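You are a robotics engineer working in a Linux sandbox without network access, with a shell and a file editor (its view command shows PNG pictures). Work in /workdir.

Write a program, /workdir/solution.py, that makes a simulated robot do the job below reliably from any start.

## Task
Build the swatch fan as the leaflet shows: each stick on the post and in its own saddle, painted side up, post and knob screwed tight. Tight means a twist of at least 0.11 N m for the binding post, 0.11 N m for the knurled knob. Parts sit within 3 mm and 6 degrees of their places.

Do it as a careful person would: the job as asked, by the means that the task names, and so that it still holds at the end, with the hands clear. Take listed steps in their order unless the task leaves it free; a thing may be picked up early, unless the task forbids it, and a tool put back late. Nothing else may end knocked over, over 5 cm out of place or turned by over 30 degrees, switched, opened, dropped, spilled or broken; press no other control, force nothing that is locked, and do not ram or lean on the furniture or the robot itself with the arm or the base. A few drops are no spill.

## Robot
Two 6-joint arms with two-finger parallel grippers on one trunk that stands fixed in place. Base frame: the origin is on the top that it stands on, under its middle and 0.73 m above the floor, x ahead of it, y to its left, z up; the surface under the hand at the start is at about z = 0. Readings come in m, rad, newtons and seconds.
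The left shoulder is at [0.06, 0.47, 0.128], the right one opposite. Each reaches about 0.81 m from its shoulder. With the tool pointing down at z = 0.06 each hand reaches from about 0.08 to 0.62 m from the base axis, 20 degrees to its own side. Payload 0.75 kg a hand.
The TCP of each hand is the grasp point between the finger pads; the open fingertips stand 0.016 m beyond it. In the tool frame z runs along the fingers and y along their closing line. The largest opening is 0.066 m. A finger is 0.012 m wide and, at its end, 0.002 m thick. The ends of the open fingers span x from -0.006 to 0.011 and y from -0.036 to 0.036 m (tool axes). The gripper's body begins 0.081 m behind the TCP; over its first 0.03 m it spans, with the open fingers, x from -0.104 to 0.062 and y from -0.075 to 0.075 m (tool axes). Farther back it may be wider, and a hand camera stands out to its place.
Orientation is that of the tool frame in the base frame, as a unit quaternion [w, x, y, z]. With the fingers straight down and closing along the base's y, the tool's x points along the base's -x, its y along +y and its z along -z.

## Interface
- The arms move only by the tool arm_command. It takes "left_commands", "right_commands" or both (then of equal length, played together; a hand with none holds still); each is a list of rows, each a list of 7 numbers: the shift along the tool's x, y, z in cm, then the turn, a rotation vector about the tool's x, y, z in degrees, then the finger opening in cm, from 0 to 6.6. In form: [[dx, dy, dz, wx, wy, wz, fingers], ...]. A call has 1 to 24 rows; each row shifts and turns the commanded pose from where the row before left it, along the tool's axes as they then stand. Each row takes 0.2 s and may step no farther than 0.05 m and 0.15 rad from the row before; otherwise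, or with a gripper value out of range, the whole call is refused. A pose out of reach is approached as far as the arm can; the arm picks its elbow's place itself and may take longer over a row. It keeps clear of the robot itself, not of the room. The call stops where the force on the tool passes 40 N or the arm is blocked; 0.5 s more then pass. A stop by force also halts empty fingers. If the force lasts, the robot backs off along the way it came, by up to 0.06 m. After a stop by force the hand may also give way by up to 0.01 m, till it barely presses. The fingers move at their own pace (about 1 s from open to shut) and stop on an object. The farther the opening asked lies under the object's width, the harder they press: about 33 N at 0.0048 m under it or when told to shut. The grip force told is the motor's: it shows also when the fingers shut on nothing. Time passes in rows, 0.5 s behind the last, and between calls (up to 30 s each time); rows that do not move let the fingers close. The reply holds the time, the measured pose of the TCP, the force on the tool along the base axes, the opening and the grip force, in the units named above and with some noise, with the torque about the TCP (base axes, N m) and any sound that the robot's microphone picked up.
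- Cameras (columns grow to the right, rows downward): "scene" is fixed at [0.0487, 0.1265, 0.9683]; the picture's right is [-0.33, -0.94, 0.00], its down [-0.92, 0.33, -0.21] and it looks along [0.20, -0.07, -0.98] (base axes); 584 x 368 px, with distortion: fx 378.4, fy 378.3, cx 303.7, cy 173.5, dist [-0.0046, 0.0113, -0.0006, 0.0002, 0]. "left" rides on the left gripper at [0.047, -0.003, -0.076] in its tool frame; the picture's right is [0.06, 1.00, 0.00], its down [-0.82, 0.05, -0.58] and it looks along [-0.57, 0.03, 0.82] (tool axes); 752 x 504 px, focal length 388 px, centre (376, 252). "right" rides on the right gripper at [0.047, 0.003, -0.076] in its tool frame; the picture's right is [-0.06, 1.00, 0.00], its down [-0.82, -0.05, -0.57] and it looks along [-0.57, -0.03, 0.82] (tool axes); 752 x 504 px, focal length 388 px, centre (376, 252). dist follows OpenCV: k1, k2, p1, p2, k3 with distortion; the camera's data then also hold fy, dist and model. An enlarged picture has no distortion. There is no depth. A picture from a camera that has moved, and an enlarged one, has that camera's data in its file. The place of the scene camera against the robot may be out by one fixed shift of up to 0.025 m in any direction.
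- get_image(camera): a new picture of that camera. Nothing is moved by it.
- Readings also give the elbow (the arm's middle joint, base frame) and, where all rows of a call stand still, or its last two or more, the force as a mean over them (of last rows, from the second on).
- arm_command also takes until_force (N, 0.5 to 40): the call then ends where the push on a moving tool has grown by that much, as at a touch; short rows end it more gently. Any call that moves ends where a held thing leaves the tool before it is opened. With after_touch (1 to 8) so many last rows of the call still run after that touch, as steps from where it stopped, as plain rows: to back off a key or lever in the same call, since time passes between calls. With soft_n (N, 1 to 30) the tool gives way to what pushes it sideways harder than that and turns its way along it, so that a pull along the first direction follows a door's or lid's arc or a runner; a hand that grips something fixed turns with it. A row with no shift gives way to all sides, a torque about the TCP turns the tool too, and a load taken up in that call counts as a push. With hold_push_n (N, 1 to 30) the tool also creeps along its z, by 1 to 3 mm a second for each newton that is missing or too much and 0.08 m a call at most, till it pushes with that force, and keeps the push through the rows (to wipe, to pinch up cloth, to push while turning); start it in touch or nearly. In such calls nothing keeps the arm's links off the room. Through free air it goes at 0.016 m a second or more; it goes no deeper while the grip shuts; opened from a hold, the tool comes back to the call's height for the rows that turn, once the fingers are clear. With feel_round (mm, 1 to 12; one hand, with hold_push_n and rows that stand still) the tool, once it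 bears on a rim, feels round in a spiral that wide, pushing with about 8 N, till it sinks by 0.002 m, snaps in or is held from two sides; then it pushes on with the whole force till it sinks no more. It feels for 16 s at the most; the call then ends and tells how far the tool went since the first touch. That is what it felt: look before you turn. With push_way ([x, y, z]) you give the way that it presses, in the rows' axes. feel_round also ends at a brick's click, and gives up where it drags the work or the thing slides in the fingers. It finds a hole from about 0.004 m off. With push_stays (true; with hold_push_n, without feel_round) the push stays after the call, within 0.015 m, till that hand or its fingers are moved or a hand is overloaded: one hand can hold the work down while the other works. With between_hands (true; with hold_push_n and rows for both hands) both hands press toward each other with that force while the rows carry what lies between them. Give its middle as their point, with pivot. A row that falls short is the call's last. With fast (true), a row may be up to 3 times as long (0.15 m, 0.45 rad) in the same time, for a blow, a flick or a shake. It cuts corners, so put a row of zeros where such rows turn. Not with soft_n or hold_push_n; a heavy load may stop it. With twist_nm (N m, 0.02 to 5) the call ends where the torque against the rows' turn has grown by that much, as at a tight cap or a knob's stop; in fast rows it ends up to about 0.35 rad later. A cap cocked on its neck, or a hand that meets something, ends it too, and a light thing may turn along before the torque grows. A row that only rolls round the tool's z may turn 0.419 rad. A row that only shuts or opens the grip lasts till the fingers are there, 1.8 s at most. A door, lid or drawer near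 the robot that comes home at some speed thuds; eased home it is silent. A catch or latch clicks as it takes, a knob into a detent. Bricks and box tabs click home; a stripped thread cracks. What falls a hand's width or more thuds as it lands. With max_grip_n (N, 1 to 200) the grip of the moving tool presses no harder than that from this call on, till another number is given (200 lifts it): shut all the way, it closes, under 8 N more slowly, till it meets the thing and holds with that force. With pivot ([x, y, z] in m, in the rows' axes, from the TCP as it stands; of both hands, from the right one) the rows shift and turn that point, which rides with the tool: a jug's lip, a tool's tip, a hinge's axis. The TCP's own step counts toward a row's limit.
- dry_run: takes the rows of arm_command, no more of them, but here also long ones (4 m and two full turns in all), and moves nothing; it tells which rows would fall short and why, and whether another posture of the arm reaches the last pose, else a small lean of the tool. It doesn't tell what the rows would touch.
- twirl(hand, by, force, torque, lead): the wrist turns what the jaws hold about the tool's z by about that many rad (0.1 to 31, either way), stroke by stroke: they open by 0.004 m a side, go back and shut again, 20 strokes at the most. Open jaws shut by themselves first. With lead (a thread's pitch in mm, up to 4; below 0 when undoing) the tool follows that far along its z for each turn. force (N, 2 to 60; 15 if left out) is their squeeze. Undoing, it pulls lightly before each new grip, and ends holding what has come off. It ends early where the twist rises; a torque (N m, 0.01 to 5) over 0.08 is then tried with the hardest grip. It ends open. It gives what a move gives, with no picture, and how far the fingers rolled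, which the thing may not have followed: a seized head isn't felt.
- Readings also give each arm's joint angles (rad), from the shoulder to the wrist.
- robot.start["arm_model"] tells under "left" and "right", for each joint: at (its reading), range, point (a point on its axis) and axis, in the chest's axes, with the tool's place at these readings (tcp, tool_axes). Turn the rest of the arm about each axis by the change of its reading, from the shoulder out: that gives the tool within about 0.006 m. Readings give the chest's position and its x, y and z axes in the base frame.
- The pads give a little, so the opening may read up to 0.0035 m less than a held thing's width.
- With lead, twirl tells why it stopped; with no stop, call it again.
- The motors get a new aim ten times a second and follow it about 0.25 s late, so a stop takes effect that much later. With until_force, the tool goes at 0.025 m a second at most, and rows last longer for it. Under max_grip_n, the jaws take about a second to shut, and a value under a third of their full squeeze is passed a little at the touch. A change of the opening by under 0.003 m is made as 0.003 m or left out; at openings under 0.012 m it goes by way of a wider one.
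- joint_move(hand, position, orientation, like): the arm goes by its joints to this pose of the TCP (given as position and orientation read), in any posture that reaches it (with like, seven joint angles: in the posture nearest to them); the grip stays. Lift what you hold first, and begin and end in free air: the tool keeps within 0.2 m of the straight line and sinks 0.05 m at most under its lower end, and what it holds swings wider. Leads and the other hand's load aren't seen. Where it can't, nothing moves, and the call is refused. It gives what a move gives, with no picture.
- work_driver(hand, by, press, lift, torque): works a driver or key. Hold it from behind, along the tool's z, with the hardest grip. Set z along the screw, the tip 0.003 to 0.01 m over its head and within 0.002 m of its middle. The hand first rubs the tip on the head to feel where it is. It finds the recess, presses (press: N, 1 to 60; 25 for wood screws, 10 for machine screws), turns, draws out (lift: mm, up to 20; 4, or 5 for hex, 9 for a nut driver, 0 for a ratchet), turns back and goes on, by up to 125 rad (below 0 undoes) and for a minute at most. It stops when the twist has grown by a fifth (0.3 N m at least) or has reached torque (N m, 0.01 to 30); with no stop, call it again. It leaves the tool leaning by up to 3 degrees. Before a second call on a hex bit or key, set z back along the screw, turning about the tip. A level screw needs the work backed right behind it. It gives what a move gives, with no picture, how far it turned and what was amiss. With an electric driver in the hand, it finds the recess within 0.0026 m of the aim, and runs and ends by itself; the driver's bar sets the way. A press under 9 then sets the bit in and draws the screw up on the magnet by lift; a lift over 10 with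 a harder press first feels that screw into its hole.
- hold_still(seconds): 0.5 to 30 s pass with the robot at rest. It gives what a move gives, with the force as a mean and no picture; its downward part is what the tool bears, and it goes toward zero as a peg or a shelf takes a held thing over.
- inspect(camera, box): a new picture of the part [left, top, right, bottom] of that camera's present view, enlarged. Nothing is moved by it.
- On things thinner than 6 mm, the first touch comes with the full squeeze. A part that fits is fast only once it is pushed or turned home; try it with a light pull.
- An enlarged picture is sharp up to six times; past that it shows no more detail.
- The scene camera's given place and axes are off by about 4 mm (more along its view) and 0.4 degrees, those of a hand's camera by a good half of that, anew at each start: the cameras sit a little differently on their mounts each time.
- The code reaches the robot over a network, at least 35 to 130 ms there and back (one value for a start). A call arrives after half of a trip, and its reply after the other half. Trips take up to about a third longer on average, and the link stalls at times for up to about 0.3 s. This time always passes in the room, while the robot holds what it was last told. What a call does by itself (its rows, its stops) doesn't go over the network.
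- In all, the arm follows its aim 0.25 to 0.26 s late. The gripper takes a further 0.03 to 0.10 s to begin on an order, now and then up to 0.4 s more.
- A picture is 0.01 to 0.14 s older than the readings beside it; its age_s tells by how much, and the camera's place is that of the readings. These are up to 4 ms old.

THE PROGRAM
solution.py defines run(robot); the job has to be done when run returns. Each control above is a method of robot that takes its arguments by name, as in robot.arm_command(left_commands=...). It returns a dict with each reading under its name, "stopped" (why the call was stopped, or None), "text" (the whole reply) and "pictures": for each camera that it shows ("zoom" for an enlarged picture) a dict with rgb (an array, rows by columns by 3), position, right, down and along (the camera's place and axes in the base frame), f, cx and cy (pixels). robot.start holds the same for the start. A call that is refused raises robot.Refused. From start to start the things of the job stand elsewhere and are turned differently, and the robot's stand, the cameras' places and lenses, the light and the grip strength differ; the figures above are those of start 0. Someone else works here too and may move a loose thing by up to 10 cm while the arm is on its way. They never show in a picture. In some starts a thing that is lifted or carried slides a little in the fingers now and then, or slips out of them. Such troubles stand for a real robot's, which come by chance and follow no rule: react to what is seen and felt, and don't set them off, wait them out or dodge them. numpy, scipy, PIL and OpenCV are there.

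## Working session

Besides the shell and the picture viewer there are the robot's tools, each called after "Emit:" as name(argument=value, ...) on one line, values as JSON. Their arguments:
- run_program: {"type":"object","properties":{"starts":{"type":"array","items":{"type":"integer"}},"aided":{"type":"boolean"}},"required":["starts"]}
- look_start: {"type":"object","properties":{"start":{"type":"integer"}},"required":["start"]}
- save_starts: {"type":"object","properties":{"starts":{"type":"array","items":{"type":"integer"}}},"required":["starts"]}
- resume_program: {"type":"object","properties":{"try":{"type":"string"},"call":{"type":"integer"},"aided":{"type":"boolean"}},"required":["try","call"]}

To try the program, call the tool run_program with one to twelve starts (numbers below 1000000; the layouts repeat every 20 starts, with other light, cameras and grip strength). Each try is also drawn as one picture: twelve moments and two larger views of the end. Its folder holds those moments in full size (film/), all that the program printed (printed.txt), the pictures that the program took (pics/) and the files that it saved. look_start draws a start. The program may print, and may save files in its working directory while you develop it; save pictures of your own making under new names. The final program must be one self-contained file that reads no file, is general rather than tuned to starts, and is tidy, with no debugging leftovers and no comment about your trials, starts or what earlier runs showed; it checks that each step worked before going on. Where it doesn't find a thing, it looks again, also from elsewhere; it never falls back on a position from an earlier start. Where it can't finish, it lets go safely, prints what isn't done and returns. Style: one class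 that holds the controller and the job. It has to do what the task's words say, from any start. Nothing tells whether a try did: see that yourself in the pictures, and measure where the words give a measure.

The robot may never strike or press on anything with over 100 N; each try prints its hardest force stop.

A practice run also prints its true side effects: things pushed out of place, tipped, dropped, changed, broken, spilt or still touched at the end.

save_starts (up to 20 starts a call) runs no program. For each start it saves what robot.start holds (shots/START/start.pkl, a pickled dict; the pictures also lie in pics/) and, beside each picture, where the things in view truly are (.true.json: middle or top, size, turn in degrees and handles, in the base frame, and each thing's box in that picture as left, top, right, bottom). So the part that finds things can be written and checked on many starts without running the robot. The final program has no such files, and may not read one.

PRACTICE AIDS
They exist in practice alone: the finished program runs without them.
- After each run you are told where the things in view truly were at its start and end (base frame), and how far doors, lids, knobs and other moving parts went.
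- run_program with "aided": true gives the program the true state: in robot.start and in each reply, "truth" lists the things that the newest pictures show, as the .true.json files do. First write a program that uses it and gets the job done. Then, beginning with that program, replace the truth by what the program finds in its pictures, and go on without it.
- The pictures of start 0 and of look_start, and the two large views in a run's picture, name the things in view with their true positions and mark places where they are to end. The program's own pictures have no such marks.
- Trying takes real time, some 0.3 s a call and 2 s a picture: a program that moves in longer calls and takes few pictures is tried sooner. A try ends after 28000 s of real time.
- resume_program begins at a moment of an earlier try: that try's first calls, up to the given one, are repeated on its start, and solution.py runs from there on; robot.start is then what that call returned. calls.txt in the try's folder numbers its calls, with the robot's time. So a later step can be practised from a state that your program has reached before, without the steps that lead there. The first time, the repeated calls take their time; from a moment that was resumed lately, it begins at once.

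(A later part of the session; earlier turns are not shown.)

```bash
cd /workdir/dev; cat p2_vis.py p2b_find.py
```

```text
# ------------------------------------------------------------------ fitting shapes to pictures

def make_view(picture, camera, blocked):
    """A picture with its camera's pose; blocked are outlines (base frame) that hide part of it."""
    rgb = picture["rgb"]
    view = SimpleNamespace(rgb=rgb, camera=camera, focal=picture["f"],
                           centre=np.array([picture["cx"], picture["cy"]]) - 0.5,
                           smooth=cv2.GaussianBlur(rgb.astype(np.float32) + 25, (0, 0), 0.7))
    mask = np.zeros(rgb.shape[:2], np.uint8)
    for outline in blocked:
        cv2.fillPoly(mask, [np.round(project(view, outline)).astype(np.int32)], 1)
    view.free = cv2.dilate(mask, np.ones((9, 9), np.uint8)) == 0
    view.free[:3] = view.free[-3:] = view.free[:, :3] = view.free[:, -3:] = False
    view.white = np.percentile(view.smooth[view.free][::50], 75, axis=0)
    return view


def project(view, points):
    local = (np.asarray(points) - view.camera[:3, 3]) @ view.camera[:3, :3]
    return local[..., :2] / np.maximum(local[..., 2:], 0.005) * view.focal + view.centre


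def in_sight(view, pixels):
    height, width = view.free.shape
    return view.free[np.clip(pixels[..., 1], 0, height - 1).astype(int),
                     np.clip(pixels[..., 0], 0, width - 1).astype(int)]


def lookup(image, pixels):
    return cv2.remap(image, pixels.astype(np.float32), None, cv2.INTER_LINEAR,
                     borderMode=cv2.BORDER_REPLICATE)


def hidden(points, eye, shape):
    """Which points have a solid of the shape between them and the eye."""
    out = np.zeros(len(points), bool)
    for part in shape:
        planes = part.planes @ inverse(part.frame)
        near = points @ planes[:, :3].T + planes[:, 3] + 0.02 * MM
        far = planes[:, :3] @ eye + planes[:, 3] + 0.02 * MM
        maybe = np.flatnonzero(~((near > 0) & (far > 0)).any(1) & ~out)
        near = near[maybe]
        crossing = near / (near - far + 1e-12)
        enter = np.where(near > 0, crossing, 0).max(1)
        leave = np.where(far > 0, crossing, 1).min(1)
        out[maybe] = (leave - enter) * norm(points[maybe] - eye) > 0.1 * MM
    return out


def along_lines(ends, spacing):
    """Points spread along these line pieces, and the lines' directions there."""
    span = ends[:, 1] - ends[:, 0]
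    length = norm(span)
    marks = np.arange(spacing / 2, length.sum(), spacing)
    piece = np.searchsorted(np.cumsum(length), marks)
    share = 1 - (np.cumsum(length)[piece] - marks) / length[piece]
    return ends[piece, 0] + span[piece] * share[:, None], span[piece] / length[piece, None]


def visible_edges(shape, eye, spacing, screens=()):
    """Points on the shape's outline and creases that can be seen from the eye."""
    ends = []
    for part in shape:
        facing = part.sides @ np.r_[apply(inverse(part.frame), eye), 1] > 0
        ends.append(apply(part.frame, part.ends[(facing[:, 0] != facing[:, 1]) | (part.sharp & facing.any(1))]))
    points, ways = along_lines(np.concatenate(ends), spacing)
    seen = ~hidden(points, eye, [*shape, *screens])
    return points[seen], ways[seen]


def edges_in_picture(view, T, edges):
    """The edge points that fall in the free part of the picture, their pixels and directions."""
    points, ways = edges
    pixels = project(view, apply(T, points))
    along = project(view, apply(T, points + MM * ways)) - pixels
    distance = norm(apply(T, points) - view.camera[:3, 3])
    keep = in_sight(view, pixels) & (norm(along) > 0.25 * MM * view.focal / distance)
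    return points[keep], pixels[keep], along[keep] / norm(along[keep])[:, None]


def contrast_steps(view, pixels, along, reach):
    """Where the picture changes across each edge point, within reach, and how clearly (0 to 1)."""
    across = along @ [[0, 1], [-1, 0]]
    offsets = np.arange(-reach - 1.5, reach + 2, 0.5)
    lines = pixels[:, None] + offsets[:, None] * across[:, None]
    profile = sum(lookup(view.smooth, lines + side * along[:, None]) for side in (-1.5, 0, 1.5))
    slope = norm(profile[:, 2:] - profile[:, :-2])
    before, here, after = slope[:, :-2], slope[:, 1:-1], slope[:, 2:]
    peak = (here > before) & (here >= after)
    fine = np.where(peak, 0.25 * (before - after) / np.minimum(before - 2 * here + after, -1e-9), 0)
    clearness = np.clip((here / norm(profile[:, 2:-2]) - 0.015) / 0.08, 0, 1)
    return across, offsets[2:-2] + fine, clearness * peak


def fit_edges(view, T, edges, expected, spread, widths):
    """Move T till the edges lie on the picture's, for each width of the search in turn.

    spread says how far the pose may be from the expected one along and about its own axes."""
    stiffness = np.diag(1 / np.square(spread))
    result = SimpleNamespace(T=T, score=0.0, count=0, doubt=np.array(spread, float))
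    for width in widths:
        points, pixels, along = edges_in_picture(view, result.T, edges)
        if len(points) < 8:
            return SimpleNamespace(T=T, score=0.0, count=0, doubt=np.array(spread, float))
        across, offsets, clearness = contrast_steps(view, pixels, along, int(2.5 * width + 2))
        slopes = np.stack([((project(view, apply(nudged(result.T, 1e-5 * axis), points)) - pixels) * across).sum(1)
                           for axis in np.eye(6)], 1) / 1e-5
        off, step = local_step(expected, result.T), np.zeros(6)
        shape_error = 0.25 * MM * view.focal / norm(apply(result.T, points.mean(0)) - view.camera[:3, 3])
        variance = 5 * width ** 2 + len(points) / 10 * shape_error ** 2
        for _ in range(6):
            share = clearness * np.exp(-0.5 * ((offsets - (slopes @ step)[:, None]) / width) ** 2)
            total = share.sum(1)
            trust = total / (total + 0.3)
            weighted = slopes.T * (trust / variance)
            system = weighted @ slopes + stiffness
            step = np.linalg.solve(system, weighted @ ((share * offsets).sum(1) / (total + 1e-9)) - stiffness @ off)
        result = SimpleNamespace(T=nudged(result.T, step), score=trust.mean(), count=len(points),
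                                 doubt=np.sqrt(np.diag(np.linalg.inv(system))))
    return result


def edge_field(image, blur, full=0.04):
    """Each pixel's edge direction, as the cosine and sine of twice its angle, times its clearness."""
    image = cv2.GaussianBlur(np.log(image), (0, 0), blur)
    dx, dy = (cv2.Sobel(image, cv2.CV_32F, *order) * (blur / 8) for order in ((1, 0), (0, 1)))
    cosine, sine = (dy * dy - dx * dx).mean(2), (-2 * dx * dy).mean(2)
    size = np.sqrt(np.hypot(cosine, sine)) + 1e-6
    return np.dstack([cosine, sine]) * (np.clip(size / full, 0, 1) / size ** 2)[..., None]


def doubled(along):
    return np.c_[along[:, 0] ** 2 - along[:, 1] ** 2, 2 * along[:, 0] * along[:, 1]]


def slide_into_place(view, T, edges, reach, level):
    """T shifted by up to reach pixels to where its edges match best; level keeps its height."""
    points, pixels, along = edges_in_picture(view, T, edges)
    if len(points) < 8:
        return T
    stride = max(1, int(np.ceil(reach / 20)))
    field = edge_field(view.smooth, 0.6 * stride + 0.4) * view.free[..., None]
    pad = 20 * stride + 1
    field = np.pad(field, ((pad, pad), (pad, pad), (0, 0)))
    half = int(reach // stride) * stride
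    match = sum(np.maximum(field[v - half:v + half + 1:stride, u - half:u + half + 1:stride] @ way, 0)
                for (u, v), way in zip(np.round(pixels).astype(int) + pad, doubled(along)))
    row, column = np.unravel_index(match.argmax(), match.shape)
    middle = apply(T, points.mean(0))
    ray = view.camera[:3, :3] @ np.r_[(project(view, middle) + np.array([column, row]) * stride - half
                                       - view.centre) / view.focal, 1]
    sight = middle - view.camera[:3, 3]
    if level:
        return pose(ray * sight[2] / ray[2] - sight) @ T
    eye = pose(view.camera[:3, 3])
    return eye @ pose(turn=cross(sight / norm(sight), ray / norm(ray))) @ inverse(eye) @ T


def fit_shape(view, shape, expected, spread, off_by=3 * MM, screens=(), level=True):
    """Find the shape's pose in the picture, up to off_by from where it is expected."""
    per_pixel = norm(expected[:3, 3] - view.camera[:3, 3]) / view.focal

    def edges_at(T, spacing):
        back = inverse(T)
        return visible_edges(shape, apply(back, view.camera[:3, 3]), spacing * per_pixel, placed(screens, back))

    T, edges = expected, edges_at(expected, 6)
    reach = off_by / per_pixel
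    if reach > 7:
        T = slide_into_place(view, T, edges, reach, level)
    widths = [w for w in (9, 6, 4, 2.5) if w <= max(2.5, reach / (2 if level else 4))]
    T = fit_edges(view, T, edges, expected, spread, widths[-2:] if level else widths).T
    return fit_edges(view, T, edges_at(T, 4), expected, spread, (1.5, 1.0, 0.7))


def best(candidates):
    return max(candidates, key=lambda candidate: candidate.score)


def fit_held(view, shape, T):
    """Find a part that is expected in the fingers at T, though it may have slid or swung there."""
    def attempt(guess):
        return fit_shape(view, shape, guess, [2 * MM, 0.7 * MM, 2 * MM, 2 * DEG, 4 * DEG, 3 * DEG], 4 * MM, level=False)

    fit = attempt(T)
    if fit.score < 0.5:
        other = best(attempt(T @ at(z=rise * MM, yaw=yaw * DEG) @ pitched(pitch * DEG)) for pitch in (-16, -8, 0, 8, 16)
                     for yaw in ((-5, 0, 5) if shape is STICK else (0,)) for rise in (0, 4))
        return other if other.score > fit.score + 0.08 else fit
    return fit


def hunt_stand(view, guess):
    """Fit the stand where the camera's own pose is in doubt, trying tilts and turns by one saddle round the guess."""
    def attempt(T):
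        return fit_shape(view, STAND, T, [30 * MM] * 3 + [10 * DEG] * 3, 20 * MM, level=False)

    fit = attempt(guess)
    for _ in range(4):
        other = best(attempt(fit.T @ pose(turn=axis * (6, 6, 14) * DEG)) for axis in [*np.eye(3), *-np.eye(3)])
        if other.score < fit.score + 0.01:
            break
        fit = other
    return fit


def table_map(views, height, scale, low=(-0.12, -0.52), high=(0.64, 0.52)):
    """The pictures merged on the level plane at this height, those from straight above counting most.

    The map holds the edges, and how much each spot stands out from what lies round it."""
    x, y = np.meshgrid(*(np.arange(a, b, scale) for a, b in zip(low, high)))
    points = np.dstack([x, y, np.full_like(x, height)])
    layers, total = np.array([0, 0, 1e-4]), 1e-4
    for view in views:
        eye = view.camera[:3, 3]
        per_metre, pixels = view.focal / (eye[2] - height), project(view, points)
        ground = cv2.medianBlur(view.rgb, 2 * int(25 * MM * per_metre) + 1) + np.float32(25)
        odd = np.clip(abs(np.log(view.smooth / ground)).max(2) / 0.35, 0, 1) ** 1.5
        image = lookup(cv2.GaussianBlur(np.dstack([view.smooth, odd]), (0, 0), 0.4 * scale * per_metre), pixels)
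        slant = norm(points[..., :2] - eye[:2]) / (eye[2] - height)
        weight = cv2.erode(in_sight(view, pixels).astype(np.uint8), np.ones((3, 3))) * np.exp(-(slant / 0.6) ** 2)
        layers = layers + np.dstack([edge_field(image[..., :3], 0.8, 0.07), image[..., 3]]) * weight[..., None]
        total = total + weight[..., None]
    *edges, odd = cv2.split((layers / total).astype(np.float32))
    return SimpleNamespace(edges=edges, odd=odd, points=points, scale=scale)


def peaks(plan, score, count):
    """Rows and columns of the highest local peaks of a score over a table map."""
    apart = 2 * int(12 * MM / plan.scale) + 1
    cells = np.argwhere((score == cv2.dilate(score, np.ones((apart, apart)))) & (score > 0.08))
    return sorted(map(tuple, cells), key=lambda cell: -score[cell])[:count]


def scan(plan, shape, yaws, count):
    """The level poses at which the shape's outline matches a table map best."""
    points, ways = visible_edges(shape, np.array([0, 0, 50.0]), plan.scale / 2)
    flat = abs(ways[:, 2]) < 0.7
    points, ways = points[flat], ways[flat] / norm(ways[flat, :2])[:, None]
    half = int(norm(points[:, :2]).max() / plan.scale) + 2
    top, best_yaw = np.zeros((2, *plan.odd.shape))
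    for yaw in yaws:
        cells = np.round(apply(at(yaw=yaw), points)[:, :2] / plan.scale).astype(int) + half
        kernel = np.zeros((2 * half + 1, 2 * half + 1, 2), np.float32)
        np.add.at(kernel, (cells[:, 1], cells[:, 0]), doubled(apply(at(yaw=yaw), ways)) / len(cells))
        score = sum(cv2.filter2D(layer, -1, part, borderType=cv2.BORDER_CONSTANT)
                    for layer, part in zip(plan.edges, cv2.split(kernel)))
        best_yaw[score > top] = yaw
        top = np.maximum(top, score)
    return [at(*plan.points[cell][:2], 0, best_yaw[cell]) for cell in peaks(plan, top, count)]


def spots(plan, count):
    """Small things on a table map: their places, the ways in which something sticks out, the clutter round them."""
    steps = np.arange(-16, 17) * plan.scale
    radius = np.hypot(*np.meshgrid(steps, steps))
    core, band = radius < 13 * MM, abs(radius - 26 * MM) < 5 * MM
    rays = circle(1, 72)[:, None] * np.arange(16, 56, 2)[:, None] * MM / plan.scale
    for cell in peaks(plan, cv2.filter2D(plan.odd, -1, core / core.sum() - band / band.sum()), count):
        around = lookup(plan.odd, rays + cell[::-1])
        reach = np.sqrt(around).mean(1)
        ways = np.flatnonzero((reach > 0.3) & (reach >= np.max([np.roll(reach, k) for k in range(-2, 3)], 0)))
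        yield at(*plan.points[cell][:2]), ways * 5 * DEG, around.mean()


# ------------------------------------------------------------------ recognising the parts

def level(shift, rise, turn):
    """The spread of a pose that is known to be level."""
    return [shift, shift, rise, 0.1 * DEG, 0.1 * DEG, turn]


def fit_loose(view, shape, T, off_by):
    """Find a loose part near T; a stick may lie higher or lower than was thought, or aslant."""
    guesses = [T @ at(yaw=turn * DEG) for turn in ((0, -6, 6, -12, 12) if shape is LYING_POST else (0,))]
    if shape is STICK and off_by > 5 * MM:
        guesses += [at(z=height - T[2, 3]) @ T for height in (0, REST_TOP) if abs(height - T[2, 3]) > 5 * MM]
    fit = best(fit_shape(view, shape, guess, level(5 * MM, 4 * MM, 4 * DEG), off_by) for guess in guesses)
    if shape is STICK and fit.score < 0.58:
        tilted = best(fit_shape(view, STICK, guess @ at(60 * MM) @ pitched(pitch * DEG) @ at(-60 * MM),
                                [5 * MM] * 3 + [5 * DEG] * 3, off_by) for guess in guesses for pitch in (-10, -5, 0, 5, 10))
        return tilted if tilted.score > fit.score + 0.05 else fit
    return fit


def corners(shape):
    return np.concatenate([apply(part.frame, part.ends.reshape(-1, 3)) for part in shape])


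def tints(view, points, white):
    """How light, how red and how blue the picture is at these points, compared with white."""
    red, green, blue = np.log(lookup(view.smooth, project(view, points)[None])[0] / white).T
    return np.c_[(red + green + blue) / 3, red - green, blue - green]


def misfits(view, T):
    """For each nail of the leaflet, how unlike it the stick at T is."""
    shaft = apply(T, MM * np.array([(x, y, 3) for x in range(45, 90, 5) for y in (-2, 2)]))
    white = np.median(lookup(view.smooth, project(view, shaft)[None])[0], 0)
    nail = tints(view, apply(T, NAIL_POINTS), white)
    nail = np.median(nail[nail[:, 0] <= np.median(nail[:, 0])], 0)
    nail = np.r_[nail[0] / 2, nail[1:] / (0.6 + norm(nail[1:]))]
    dull = norm(np.median(tints(view, shaft, view.white), 0).clip(None, (0, 1, 1)))
    return norm(nail - list(NAILS.values())) + max(dull - 0.2, 0)


def face_down(view, T):
    """Whether the stick at T lies painted side down: then its shaft is seen to end 7 mm farther along the nail."""
    x, y = np.meshgrid(np.arange(86, 103, 0.25), np.arange(-3, 4))
    patch = np.log(lookup(view.smooth, project(view, apply(T, MM * np.dstack([x, y, np.full_like(x, 3)])))))
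    near, far = (steps.max() for steps in np.split(np.median(norm(patch[:, 6:] - patch[:, :-6]), 0), 2))
    print('  face', round(near, 3), round(far, 3))  #D
    return far > 2.5 * near


def material(view, T):
    """Tells whether a small round part at T is of brass, black or of steel."""
    disc = MM * np.vstack([np.c_[circle(radius), np.full(24, z)] for radius, z in ((5, 10), (8, 10), (12, 3))])
    light, _, blue = tints(view, apply(T, disc), view.white).T
    return "brass" if np.percentile(blue, 8) < -0.2 else "black" if np.median(light[:48]) < -0.75 else "steel"


def confirm(views, shape, guess, off_by):
    """Fit the shape in the three views that show it best; the score is their mean, less if they are few."""
    outline = apply(guess, corners(shape))
    views = sorted((view for view in views if in_sight(view, project(view, outline)).mean() > 0.95),
                   key=lambda view: norm(view.camera[:2, 3] - outline.mean(0)[:2]))
    sight = SimpleNamespace(shape=shape, T=guess, score=0.0, views=[])
    for view in views[:3]:
        if sight.views:
            fit = fit_shape(view, shape, sight.T, level(3 * MM, 2 * MM, 2 * DEG), 4 * MM)
        else:
            fit = fit_shape(view, shape, guess, level(5 * MM, 2 * MM, 6 * DEG), off_by)
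            sight.T = fit.T
            if fit.score < 0.4:
                break
        sight.views.append((view, fit.T))
        sight.score += fit.score / (len(views[:3]) + 0.3)
    return sight


def axis_of(T, length=128 * MM):
    return apply(T, [(r, 0, 0) for r in np.linspace(0, length, 17)])


def columns_round(shape, T):
    """Upright cylinders (x, y, top, radius) that cover a part."""
    if shape is STICK:
        return [(*apply(T, (x * MM, 0, 5 * MM)), (6.5 if 0 < x < 100 else 8.5) * MM) for x in range(0, 121, 8)]
    if shape is LYING_POST:
        return [(*apply(T, (x * MM, 0, z * MM)), r * MM) for x, z, r in ((6, 26, 14), (35, 12, 10), (58, 8, 10))]
    return [(*apply(T, (0, 0, max(corners(shape)[:, 2].max(), 14 * MM))), 13 * MM)]


def gap(points, others):
    """The least distance over the table between two sets of points."""
    return norm(np.atleast_2d(points)[:, None, :2] - np.atleast_2d(others)[:, :2]).min()


def find_sticks(views, names, known):
    """The named sticks among those on their rests, on the table or on the fan, apart from the known ones."""
    guesses = [T @ at(-60 * MM, 0, height) for height in (REST_TOP, 0, 35 * MM)
               for T in scan(table_map(views, height + 3 * MM, 2 * MM), placed(STICK, at(-60 * MM)),
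                             np.arange(0, 360, 4) * DEG, 45)]
    sights = []
    for sight in sorted((confirm(views, STICK, T, 6 * MM) for T in guesses), key=lambda sight: -sight.score):
        others = [axis_of(T) for T in known + [other.T for other in sights]]
        if sight.score > 0.5 and all(np.median([gap(point, other) for point in axis_of(sight.T)]) > 9 * MM for other in others):
            sight.misfits = np.median([misfits(*seen) for seen in sight.views], 0)
            if sight.misfits.min() < 0.4:
                sights.append(sight)
    wanted = [list(NAILS).index(name) for name in names]
    costs = np.array([sight.misfits[wanted] - sight.score for sight in sights]).reshape(len(sights), len(names))
    return {names[column]: sights[row] for row, column in zip(*linear_sum_assignment(np.minimum(costs, -0.1)))
            if costs[row, column] < -0.1}


def find_small_parts(plan, views, names, taken, fallen):
    """The named ones of post, collar and knob, away from the taken points; a fallen one may stand on its rim."""
    found = {}
    for T, ways, clutter in spots(plan, 60):
        if gap(T[:3, 3], taken) < 18 * MM:
            continue
        kinds = [("knob", KNOB, T, "brass", 0.5), ("collar", COLLAR, T, "black", 0.5), ("post", POST, T, "steel", 0.46)]
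        kinds += [("post", LYING_POST, T @ at(yaw=way) @ at(-6 * MM), None, 0.39) for way in ways]
        kinds += [(name, WHEELS[name], T @ at(yaw=yaw * DEG), *rest) for name, _, _, *rest in kinds[:2]
                  if name == fallen for yaw in range(0, 360, 20)]
        for name, shape, guess, stuff, least in kinds:
            if name in names:
                sight = confirm(views, shape, guess, 12 * MM)
                sight.score -= 0.3 * clutter
                stuffs = [material(*seen) for seen in sight.views]
                right_stuff = stuff is None or stuff == "brass" in stuffs or stuff in stuffs and "brass" not in stuffs
                if right_stuff and sight.score > (found[name].score if name in found else least):
                    found[name] = sight
    return found


def matched_points(views):
    """The places of the small features that two of the views agree on."""
    sift, seen, points = cv2.SIFT_create(1200, contrastThreshold=0.025), [], []
    for view in views:
        features, looks = sift.detectAndCompute(view.rgb, view.free.astype(np.uint8))
        if len(features) > 1:
            rays = np.c_[(cv2.KeyPoint_convert(features) - view.centre) / view.focal, np.ones(len(features))]
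            seen.append((view.camera[:3, 3], rays @ view.camera[:3, :3].T / norm(rays)[:, None], looks / norm(looks)[:, None]))
    for (eye, rays, looks), (other_eye, other_rays, other_looks) in combinations(seen, 2):
        likeness = looks @ other_looks.T
        match = likeness.argmax(1)
        normals = cross(rays, other_rays[match])
        meet = ((likeness.argmax(0)[match] == np.arange(len(match))) & (likeness.max(1) > 0.93) & (norm(normals) > 0.2)
                & (abs(normals @ (other_eye - eye)) < 3 * MM * norm(normals)))
        depths = (cross(other_eye - eye, other_rays[match]) * normals)[meet].sum(1) / norm(normals[meet]) ** 2
        points.append((eye + rays[meet] * depths[:, None])[depths > 0.1])
    return np.vstack(points)


def find_leaflets(views):
    """Upright cylinders (x, y, top, radius) under the leaflets that lean back along the far side of the table."""
    points = np.unique(np.round(matched_points(views) / (4 * MM)), axis=0) * 4 * MM
    points, columns = points[(points[:, 0] > 0.35) & (points[:, 2] > 0.02) & (points[:, 2] < LEAFLET_TOP)], []

    def board(yaw):
        x, y, z = apply(at(yaw=-yaw), points).T
        feet = x - LEAFLET_LEAN * z
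        alike = (abs(feet[:, None] - feet) < 4 * MM) & (abs(y[:, None] - y) < 0.25)
        most = alike[alike.sum(1).argmax()]
        return SimpleNamespace(score=most.sum(), T=at(yaw=yaw) @ at(feet[most].mean()))

    for _ in range(3):
        T = best(board(yaw * DEG) for yaw in range(-30, 31)).T if len(points) else np.eye(4)
        x, y, z = apply(inverse(T), points).T
        sides = np.sort(y[abs(x - LEAFLET_LEAN * z) < 7 * MM])
        sides = sides[(abs(sides[:, None] - sides) < 15 * MM).sum(1) > 2]
        sides = max(np.split(sides, np.flatnonzero(np.diff(sides) > 0.09) + 1), key=len)
        print('leaflet', len(points), len(sides), len(sides) and apply(T, [(0, sides[0], 0), (0, sides[-1], 0)])[:, :2].ravel() * 1e3, round(yaw_of(T) / DEG))  #D
        if len(sides) > 12:
            columns += [(*apply(T, (LEAFLET_LEAN * top + 7 * MM, side, top)), 10 * MM)
                        for top in np.linspace(0.01, LEAFLET_TOP, 10)
                        for side in np.arange(sides[0] - 10 * MM, sides[-1] + 20 * MM, 14 * MM)]
            points = points[(y < sides[0] - 0.03) | (y > sides[-1] + 0.03)]
    return columns
```

```bash
cd /workdir/dev; cat p3_arm.py p4_job.py
```

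```text
# ------------------------------------------------------------------ the arms

JOINTS = [0, 1, 3, 4, 5, 6]                                    # the third reading is no joint
FRICTION = 1e-3 * np.array([5, 0.3, 1, 2, 1.2, 5.6])           # rad that a joint trails its aim,
LOAD_FRICTION = 1e-3 * np.array([0, 1.6, 1.85, 0, 0, 0])       # and so much more for each N m on it
SOFTNESS = 1e-3 * np.array([0, 2.75, 2.7, 10, 6.3, 0])         # rad that it gives for each N m
# How large the faults of the readings may be: each joint's zero and its bending under weight,
# the place of the arm's foot, and the place of the tool on the wrist.
FAULT_SIZES = np.r_[[0.04] * 6, 1e-6, [0.01] * 4, 1e-6, [3 * MM] * 3, [0.008] * 3, [2 * MM] * 3, [0.008] * 3]
TRUNK = 0, 0, 1, 0.048                                         # as an upright cylinder (x, y, top, radius)


def make_arm(name, start):
    model, picture = start["arm_model"][name], start["pictures"][name]
    chest = from_axes(start["chest position"], start["chest axes"])
    axes = np.array(model["axis"])[JOINTS] @ chest[:3, :3].T
    tool = chest @ from_axes(model["tcp"], model["tool_axes"])
    camera = from_axes(picture["position"], [picture[k] for k in ("right", "down", "along")])
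    zero, points = np.array(model["at"])[JOINTS], apply(chest, model["point"])[JOINTS]
    return SimpleNamespace(name=name, side=1 if name == "left" else -1, zero=zero, tool=tool,
                           axes=axes / norm(axes)[:, None], points=points, spin=np.sign(axes[5] @ tool[:3, 2]),
                           wrist=apply(inverse(tool), points[4]), reach=norm(np.diff(points[[1, 2, 4]], axis=0)).sum(),
                           limits=np.array(model["range"])[JOINTS], mount=inverse(tool) @ camera,
                           faults=np.zeros(len(FAULT_SIZES)), q=zero, aim=zero, jaws=OPEN, opening=OPEN, twist=0.0,
                           snags=[])


def chain(arm, q):
    """The tool's pose as the robot reckons it, its Jacobian, and gravity's torque at each joint."""
    T, axes, points = np.eye(4), np.zeros((6, 3)), np.zeros((6, 3))
    for k in range(6):
        axes[k], points[k] = T[:3, :3] @ arm.axes[k], apply(T, arm.points[k])
        joint = pose(turn=arm.axes[k] * (q[k] - arm.zero[k]))
        joint[:3, 3] = arm.points[k] - joint[:3, :3] @ arm.points[k]
        T = T @ joint
    T = T @ arm.tool
    centres = np.array([(points[1] + 2 * points[2]) / 3, (points[2] + points[4]) / 2, apply(T, (-0.01, 0, -0.11))])
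    borne = np.array([0.8, 0.75, 0.85]) * (np.arange(6)[:, None] <= [1, 2, 5])
    moments = borne @ centres - borne.sum(1)[:, None] * points
    torque = 9.81 * (axes[:, 1] * moments[:, 0] - axes[:, 0] * moments[:, 1])
    return T, np.vstack([cross(axes, T[:3, 3] - points).T, axes.T]), torque


def true_pose(arm, q, faults=None):
    """Where the tool really is when the joints read q."""
    zero, bend, foot, wrist = np.split(arm.faults if faults is None else faults, 4)
    return nudged(nudged(np.eye(4), foot) @ chain(arm, q + zero + bend * chain(arm, q)[2])[0], wrist)


def posture_for(arm, T, near=None):
    """The joint readings that put the tool at T, or None where the arm cannot do that with ease."""
    q = near
    if q is None:
        def bearing(v):
            return np.arctan2(v[1], v[0])
        swing = bearing(T[:3, 3] - 0.2 * T[:3, 2] - arm.points[0]) - bearing(arm.points[4] - arm.points[0])
        q = np.array([arm.zero[0] + arm.axes[0, 2] * wrapped(swing), 0.3, 1.3, 0, 1.5, 0])
        q[5] = arm.spin * yaw_of(inverse(chain(arm, q)[0]) @ T)
    if norm(apply(T, arm.wrist) - arm.points[1]) > arm.reach + 0.03:
        return None
    for _ in range(25):
        miss, jacobian = base_step(true_pose(arm, q), T), chain(arm, q)[1]
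        if abs(miss).max() < 3e-5:
            q = np.r_[q[:5], wrapped(q[5])]
            inside = (q > arm.limits[:, 0] + 0.02).all() and (q < arm.limits[:, 1] - 0.02).all()
            return q if inside and q[2] > STRAIGHTEST_ELBOW and q[4] > STRAIGHTEST_WRIST else None
        step = np.linalg.solve(jacobian.T @ jacobian + 1e-6 * np.eye(6), jacobian.T @ miss)
        q = q + step * min(1, 0.4 / abs(step).max())
    return None


def rows_between(arm, aims, pace):
    """Rows that take the command through these joint aims, at most pace metres at a time."""
    rows = []
    for first, last in zip(aims, aims[1:]):
        count = 1
        while True:
            poses = [chain(arm, q)[0] for q in np.linspace(first, last, count + 1)]
            steps = np.array([local_step(A, B) for A, B in zip(poses, poses[1:])])
            excess = max(norm(steps[:, :3]).max() / pace, norm(steps[:, 3:]).max() / 0.14)
            if excess <= 1:
                break
            count = int(np.ceil(count * excess))
        rows += [[*(step[:3] * 100), *(step[3:] / DEG), arm.jaws * 100] for step in steps]
    return [[float(number) for number in row] for row in rows]


def hand_spheres(opening):
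    """Spheres (x, y, z, radius) that cover the fingers, their rail, the camera, its bracket and the wrist."""
    side = opening / 2 / MM
    half = [(0, side + 1.5, 12, 3), (6, side + 1.5, 12, 3), (-1, side + 2.5, 4, 4.5), (7, side + 2.5, 4, 4.5),
            (2, side + 7, -10, 13), (0, side + 12, -40, 22), (0, 50, -96, 24), (0, 18, -96, 24),
            (50, 0, -88, 18), (-50, 0, -124, 28), (-80, 0, -124, 28), (0, 0, -150, 38), (0, 0, -200, 40)]
    return MM * np.vstack([half, np.array(half) * (1, -1, 1, 1)])


def room_for_hand(T, opening, columns, load=()):
    """The gap between a hand at T, with the spheres of its load, and the table or the nearest column (x, y, top, radius)."""
    spheres = np.vstack([hand_spheres(opening), *load])
    centres, radii = apply(T, spheres[:, :3]), spheres[:, 3]
    beside = np.maximum(norm(centres[:, None, :2] - columns[:, :2]) - columns[:, 3], 0)
    gaps = np.hypot(beside, np.maximum(centres[:, None, 2] - columns[:, 2], 0)).min(1) - radii
    bulky = radii > 15 * MM
    return min(np.where(bulky | (gaps < 0), gaps, gaps + 10 * MM).min(), (centres[:, 2] - radii)[bulky].min() + 10 * MM)


class SwatchFan:
    """Controls both arms and builds the fan."""

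    def __init__(self, robot):
        self.robot = robot
        self.troubles = Setback, robot.Refused, ValueError, LookupError, cv2.error
        self.arms = [make_arm(name, robot.start) for name in ("left", "right")]
        self.stand = None
        self.loose, self.built, self.unseen = {}, [], list(NAILS)
        self.carried = self.mounted = self.last_taken = None
        self.must_survey = False
        self.marks, self.clutter, self.ledges, self.leaflets = np.zeros((0, 2)), [], [], []
        self.chance = np.random.default_rng(0)
        self.note(robot.start)

    # -------------------------------------------------------------- readings and moves

    def note(self, reply):
        """Take in a reply's readings; the fine reading of the pose sharpens those of the joints."""
        for arm in self.arms:
            q = np.array(reply[arm.name + "_joint angles"])[JOINTS]
            w, x, y, z = reply[arm.name + "_orientation"]
            read = pose(reply[arm.name + "_position"], Rotation.from_quat([x, y, z, w]).as_rotvec())
            T, jacobian, _ = chain(arm, q)
            weighted = jacobian.T * np.repeat([36, 1], 3)
            arm.q = q + np.linalg.solve(weighted @ jacobian + np.eye(6), weighted @ base_step(T, read))
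            arm.hand = true_pose(arm, arm.q)
            arm.opening, arm.twist = reply[arm.name + "_opening"], reply[arm.name + "_ft_torque"][2]
        return reply

    def send(self, arm, rows, **options):
        """Play the rows; tells why the robot stopped short of their end, or None."""
        for first in range(0, len(rows), 24):
            reply = self.note(self.robot.arm_command(**{arm.name + "_commands": rows[first:first + 24]}, **options))
            if any(w in reply['text'].split('truth')[0] for w in ('thud', 'crack', 'click', 'sound', 'heard')): print('  SOUND', [l for l in reply['text'].split('\n') if not l.startswith(('left', 'right', 'time', 'chest', 'truth'))])  #D
            stop = f"the {arm.name} arm fell short" if "out of reach" in reply["text"] else reply["stopped"]
            if stop:
                print('  stop:', stop[:75], reply[arm.name + "_ft_force"], reply[arm.name + "_ft_torque"], [l for l in reply['text'].split('\n') if 'out of reach' in l])  #D
                arm.aim = arm.q
                self.reset_aim(arm)
                if "left the tool" in stop:
                    raise Setback("a part has slipped out of the fingers")
                if "fell short" in stop or not {"until_force", "twist_nm"} & set(options):
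                    arm.snags.append(arm.hand)
                    raise Setback(stop)
                return stop
        return None

    @staticmethod
    def aim_for(arm, q, way=0):
        """The joint aim that brings the arm to rest at q when its joints come from this way."""
        torque = chain(arm, q)[2]
        return q + (FRICTION + LOAD_FRICTION * abs(torque)) * way - SOFTNESS * torque

    def reset_aim(self, arm, q=None):
        """Tell the robot outright what it should aim at, so that rows start from a known pose."""
        aim = self.aim_for(arm, arm.q if q is None else q)
        T = chain(arm, aim)[0]
        x, y, z, w = Rotation.from_matrix(T[:3, :3]).as_quat().tolist()
        with suppress(self.robot.Refused):
            self.note(self.robot.joint_move(hand=arm.name, position=T[:3, 3].tolist(), orientation=[w, x, y, z],
                                            like=np.insert(aim, 2, 0).tolist()))
            arm.aim = aim

    def drive(self, arm, postures, pace=0.04, **options):
        """Move the joints through these postures, making up for their friction and sag.

        A slow move first takes up the joints' slack, so that they all set off together."""
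        ways = np.clip(np.diff([arm.q, *postures], axis=0) / 0.002, -1, 1)
        aims = [self.aim_for(arm, q, way) for q, way in zip(postures, ways)]
        taut = self.aim_for(arm, arm.q, ways[0]) if pace < 0.015 and not options else arm.aim
        rows = rows_between(arm, [arm.aim, taut], 0.04) * (taut is not arm.aim) + rows_between(arm, [taut, *aims], pace)
        arm.aim = aims[-1]
        return self.send(arm, rows, **options)

    def line(self, arm, T, pace=0.02, **options):
        """Move the tool to T along a straight line."""
        step, start = base_step(arm.hand, T), arm.hand
        count = int(max(norm(step[:3]) / 0.01, norm(step[3:]) / 0.1)) + 1
        postures = [arm.q]
        for share in np.arange(1, count + 1) / count:
            between = pose(start[:3, 3] + share * step[:3], share * step[3:]) @ pose(-start[:3, 3]) @ start
            postures.append(posture_for(arm, between, postures[-1]))
            if postures[-1] is None:
                raise Setback(f"the {arm.name} arm cannot reach along a line")
        return self.drive(arm, postures[1:], pace, **options)

    def passing(self, arm, T, q, crossing):
        """The posture near q for the tool at T; in crossing the table it is raised and drawn in to pass tall things."""
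        columns = np.array([TRUNK, *self.leaflets, *self.clutter])
        load = columns_round(self.carried.shape, self.carried.held) if self.carried else ()
        inwards = (arm.points[0, :2] - T[:2, 3]) / gap(arm.points[0], T[:3, 3])
        options = []
        for way in np.arange(0, 0.25, 0.02):
            moved = at(*inwards * max(way - 0.04, 0), min(way, 0.04)) @ T
            posture = posture_for(arm, moved, q)
            if posture is not None and abs(posture - q).max() < 1:
                room = room_for_hand(moved, arm.opening, columns, load)
                if room > 25 * MM or not crossing:
                    return posture
                options.append(SimpleNamespace(score=room - way / 10, q=posture))
        return best(options).q if options else q

    def travel(self, arm, goal):
        """Go to this posture with the tool on a straight line where that is free, turning it as the joints allow."""
        start, end = arm.hand[:3, 3], true_pose(arm, goal)[:3, 3]
        count = int(norm(end - start) / 0.06 + abs(goal - arm.q).max() / 0.6) + 1
        postures = []
        for share in np.arange(1, count) / count:
            q = arm.q + share * (goal - arm.q)
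            T = true_pose(arm, q)
            T[:3, 3] = start + share * (end - start)
            postures.append(self.passing(arm, T, q, min(start[2], end[2]) > CLEAR_HEIGHT - 0.02))
        return self.drive(arm, postures + [goal])

    @staticmethod
    def above(arm, q, height=CLEAR_HEIGHT):
        """The posture that has the tool as at q but up at this height, drawn in if it is out of reach there."""
        T = true_pose(arm, q)
        T[2, 3] = max(T[2, 3], height)
        inwards = np.r_[arm.points[0, :2] - T[:2, 3], 0]
        postures = (posture_for(arm, pose(share * inwards) @ T, q) for share in np.arange(0, 0.3, 0.02))
        return next((posture for posture in postures if posture is not None), q)

    def rise(self, arm):
        if arm.hand[2, 3] < CLEAR_HEIGHT - 0.01:
            self.travel(arm, self.above(arm, arm.q))

    def go(self, arm, T):
        """Bring the tool to T from above, with the other arm out of the way."""
        goal = posture_for(arm, T)
        if goal is None:
            raise Setback(f"the {arm.name} arm cannot reach the place")
        self.park(self.arms[arm is self.arms[0]])
        self.rise(arm)
        self.travel(arm, self.above(arm, goal))
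        if T[2, 3] < CLEAR_HEIGHT:
            self.travel(arm, goal)
        if norm(arm.hand[:3, 3] - T[:3, 3]) > 0.025:
            raise Setback(f"the {arm.name} arm fell short")
        self.reset_aim(arm)

    def settle(self, arm, T, within=0.6 * MM):
        """Correct the tool's pose in small moves till it rests at T, asking a little less each time."""
        for tolerance in within * (1 + np.arange(10) / 8):
            miss = base_step(arm.hand, T)
            if norm(miss * (1, 1, 0.6, 0.05, 0.05, 0.05)) < tolerance:
                return
            self.line(arm, T)
            arm.aim = arm.aim - 0.3 * np.linalg.solve(chain(arm, arm.q)[1], base_step(arm.hand, T))

    def touch_down(self, arm, T, force=9):
        """Go down towards T till something stops the tool.

        The joints' friction can feel like a touch, so a stop far above T is tried again with more force."""
        for _ in range(5):
            before = arm.hand[2, 3]
            if not self.line(arm, T, pace=0.002, until_force=force):
                return
            if before - arm.hand[2, 3] < 0.7 * MM:
                if arm.hand[2, 3] - T[2, 3] < 14 * MM or force > 14:
                    return
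                force += 7

    def roll(self, arm, goal, step, lead=0.0, **options):
        """Turn the tool about its own axis till the wrist is at this angle, advancing by lead in each turn."""
        angle = goal - arm.spin * arm.aim[5]
        count, advance = int(abs(angle) / step) + 1, lead * angle / (2 * np.pi)
        T, jacobian, _ = chain(arm, arm.aim)
        arm.aim = arm.aim + np.linalg.solve(jacobian, np.r_[advance * T[:3, 2], angle * T[:3, 2]])
        if options: print('  roll', round(angle, 2), 'from', round(arm.q[5], 2))  #D
        return self.send(arm, [[0, 0, advance * 100 / count, 0, 0, angle / count / DEG, arm.jaws * 100]] * count, **options)

    def jaws(self, arm, opening):
        arm.jaws = min(opening, OPEN)
        self.send(arm, [[0] * 6 + [arm.jaws * 100]], max_grip_n=200)

    def shot(self, arm):
        """A new picture from the arm's camera, with the readings that tell where that was."""
        return arm, self.robot.get_image(camera=arm.name)["pictures"][arm.name], arm.q, arm.opening

    def look(self, arm):
        return self.view_of(*self.shot(arm))

    @staticmethod
    def view_of(arm, picture, q, opening):
        hand = true_pose(arm, q)
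        camera, fingers = hand @ arm.mount, [apply(hand, outline) for outline in both_fingers(FINGER_OUTLINE, opening)]
        return make_view(picture, camera, [*fingers, apply(at(yaw=np.arctan2(camera[1, 3], camera[0, 3])), TRUNK_OUTLINE)])

    def park(self, arm):
        home = hand_pose((0.25, 0.42 * arm.side, 0.3), 0)
        if norm(arm.hand[:3, 3] - home[:3, 3]) > 0.03:
            self.rise(arm)
            with suppress(Setback):
                self.travel(arm, posture_for(arm, home))
            if norm(arm.hand[:3, 3] - home[:3, 3]) > 0.03:
                self.reset_aim(arm, posture_for(arm, home))
            if norm(arm.hand[:3, 3] - home[:3, 3]) > 0.03:
                raise Setback(f"the {arm.name} arm cannot get out of the way")

    # -------------------------------------------------------------- calibration

    def survey_poses(self, arm):
        """Postures high over the table from which the hand's camera sees it all, a little different each time."""
        shift = self.chance.uniform(-0.03, 0.03, 2) * self.must_survey
        plan = [(0.24, 0.17, -90), (0.2, 0.3, -90), (0.16, 0.2, 0), (0.3, 0.24, 0), (0.2, 0.14, 60),
                (0.34, 0.32, -90), (0.09, 0.23, -120), (0.2, 0.2, -150), (0.34, 0.2, 180), (0.22, 0.29, 150)]
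        return [posture_for(arm, hand_pose((x + shift[0], (y + shift[1]) * arm.side, 0.3), yaw * DEG * arm.side, -20 * DEG))
                for x, y, yaw in plan]

    def shots_from(self, arm, postures):
        """Takes a picture from each of these postures in turn."""
        self.park(self.arms[arm is self.arms[0]])
        self.rise(arm)
        for q in postures:
            if q is not None:
                self.travel(arm, q)
                yield self.shot(arm)

    @staticmethod
    def find_mount(arm, shots):
        """Find where the camera really sits on the hand, from the fingers' edges in its pictures."""
        found = []
        for _, picture, _, opening in shots:
            edges = along_lines(np.concatenate(both_fingers(FINGER_EDGES, opening)), 0.7 * MM)
            view = make_view(picture, np.eye(4), [])
            fit = fit_edges(view, inverse(arm.mount), edges, inverse(arm.mount), [2.5 * MM] * 3 + [0.15 * DEG] * 3,
                            (12, 8, 5, 3, 2, 1.5, 1, 0.7))
            found.append(local_step(arm.mount, inverse(fit.T)))
        arm.mount = nudged(arm.mount, np.median(found, 0))

    def learn_faults(self, sightings):
        """Fit both arms' faults and the stand's place to where the cameras have seen the stand."""
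        size = len(FAULT_SIZES)

        def misses(x):
            out = [x[:-3]]
            for arm, q, seen in sightings:
                faults = FAULT_SIZES * x[:size] if arm is self.arms[0] else FAULT_SIZES * x[size:-3]
                miss = local_step(at(x[-3], x[-2], 0, x[-1]), true_pose(arm, q, faults) @ arm.mount @ seen)
                miss = miss / np.repeat([0.5 * MM, 0.15 * DEG], 3) / max(1, norm(seen[:3, 3]) / 0.2) ** 1.5
                out.append(miss / (1 + miss @ miss / 50) ** 0.25)
            return np.concatenate(out)

        guess = np.r_[np.concatenate([arm.faults / FAULT_SIZES for arm in self.arms]),
                      self.stand[:2, 3], yaw_of(self.stand)]
        x = least_squares(misses, guess, x_scale=np.r_[np.ones(2 * size), 0.01, 0.01, 0.02], ftol=1e-3, max_nfev=12).x
        self.stand = at(x[-3], x[-2], 0, x[-1])
        for arm, faults in zip(self.arms, np.split(x[:-3], 2)):
            arm.faults = FAULT_SIZES * faults
            arm.hand = true_pose(arm, arm.q)

    def stand_poses(self, arm, count=9):
        """Postures, as unlike each other as can be, from which the camera looks at the stand."""
        middle = apply(self.stand, (0.03, 0, 0.02))
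        choice = []
        for yaw, height, lean, roll in np.random.default_rng(0).uniform((-125, 0.13, -20, -12), (125, 0.19, 28, 12), (150, 4)):
            T = hand_pose((0, 0, height), yaw * DEG, lean * DEG) @ pose(turn=(roll * DEG, 0, 0))
            camera = T @ arm.mount
            sight = camera[:3, :3] @ (0, 0.08, 1)
            T[:3, 3] += middle - camera[:3, 3] - sight * (middle[2] - camera[2, 3]) / sight[2]
            hand = apply(T, [(0, 0, 0), (0, 0, -0.2)])
            if norm(hand[:, :2]).min() > 0.16 and hand[:, 0].max() < middle[0] + 0.06 and norm(T[:3, 3] - middle) < 0.26:
                choice.append(posture_for(arm, T))
        choice = np.array([q for q in choice if q is not None]).reshape(-1, 6)
        chosen = [arm.q]
        for _ in range(min(count, len(choice))):
            unlike = norm((choice[:, None] - chosen) * [1, 1, 1, 2, 1, 0.6]).min(1)
            chosen.append(choice[unlike.argmax()])
        return sorted(chosen[1:], key=lambda q: q[5])

    def sight_stand(self, arm, q):
        """Look at the stand from this posture; gives the fit."""
        self.travel(arm, q)
        view = self.look(arm)
        fit = hunt_stand(view, self.stand)
        print(arm.name, round(fit.score, 2), fit.count, (local_step(self.stand, fit.T) / np.repeat([MM, DEG], 3)).round(1))  #D
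        fit.seen = inverse(view.camera) @ fit.T
        return fit

    def first_sighting(self, shots):
        """Search the pictures for the stand; gives the arm, its posture, and the stand's pose as the camera saw it."""
        for arm, picture, q, opening in shots:
            view = self.view_of(arm, picture, q, opening)
            rough = [fit_shape(view, STAND, T, [30 * MM] * 3 + [10 * DEG] * 3, 20 * MM, level=False)
                     for T in scan(table_map([view], PLATE_TOP, 4 * MM), STAND[:1], np.arange(0, 360, 6) * DEG, 4)]
            fit = hunt_stand(view, best(rough).T) if rough else None
            print('first', arm.name, [round(r.score, 2) for r in rough], fit.score, fit.count)  #D
            if fit and fit.score > 0.45 and fit.count > 150:
                if self.stand is None:
                    self.stand = at(*fit.T[:2, 3], 0, yaw_of(fit.T))
                return arm, q, inverse(view.camera) @ fit.T
        raise Setback("the stand is nowhere to be seen")

    def calibrate(self):
        """Find the stand, learn from it how far the arms' readings are out, and then map the table."""
        self.stand = None
        for arm in self.arms:
            arm.faults = np.zeros(len(FAULT_SIZES))
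            self.reset_aim(arm)
            self.park(arm)
        sightings, survey, ahead = [], [], []
        for arm in self.arms:
            shots = list(self.shots_from(arm, self.survey_poses(arm)))
            survey += shots
            self.find_mount(arm, shots)
            sightings.append(self.first_sighting(shots))
            self.learn_faults(sightings)
            for q in self.stand_poses(arm):
                fit = self.sight_stand(arm, q)
                if fit.score > 0.45:
                    sightings.append((arm, arm.q, fit.seen))
                    self.learn_faults(sightings)
            ahead += self.shots_from(arm, [posture_for(arm, hand_pose((0.3, y * arm.side, 0.3), 0, 25 * DEG))
                                           for y in (0.1, 0.2, 0.3)])
            self.park(arm)
            if sum(sighting[0] is arm for sighting in sightings) < 5:
                raise Setback(f"the {arm.name} camera has lost sight of the stand")
        fit = self.sight_stand(*sightings[1][:2])
        if fit.score < 0.45 or norm(local_step(self.stand, fit.T)[:3]) > 8 * MM:
            raise Setback("the stand has been moved")
        self.leaflets = find_leaflets(self.view_of(*shot) for shot in survey + ahead)
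        self.take_stock([self.view_of(*shot) for shot in survey])
        self.ledges = [(*apply(part.T, (x * MM, y * MM, 0))[:2], 3.5 * MM, 13 * MM) for part in self.loose.values()
                       if on_rest(part.T) for x in range(14, 103, 11) for y in (-9, 9)]
```

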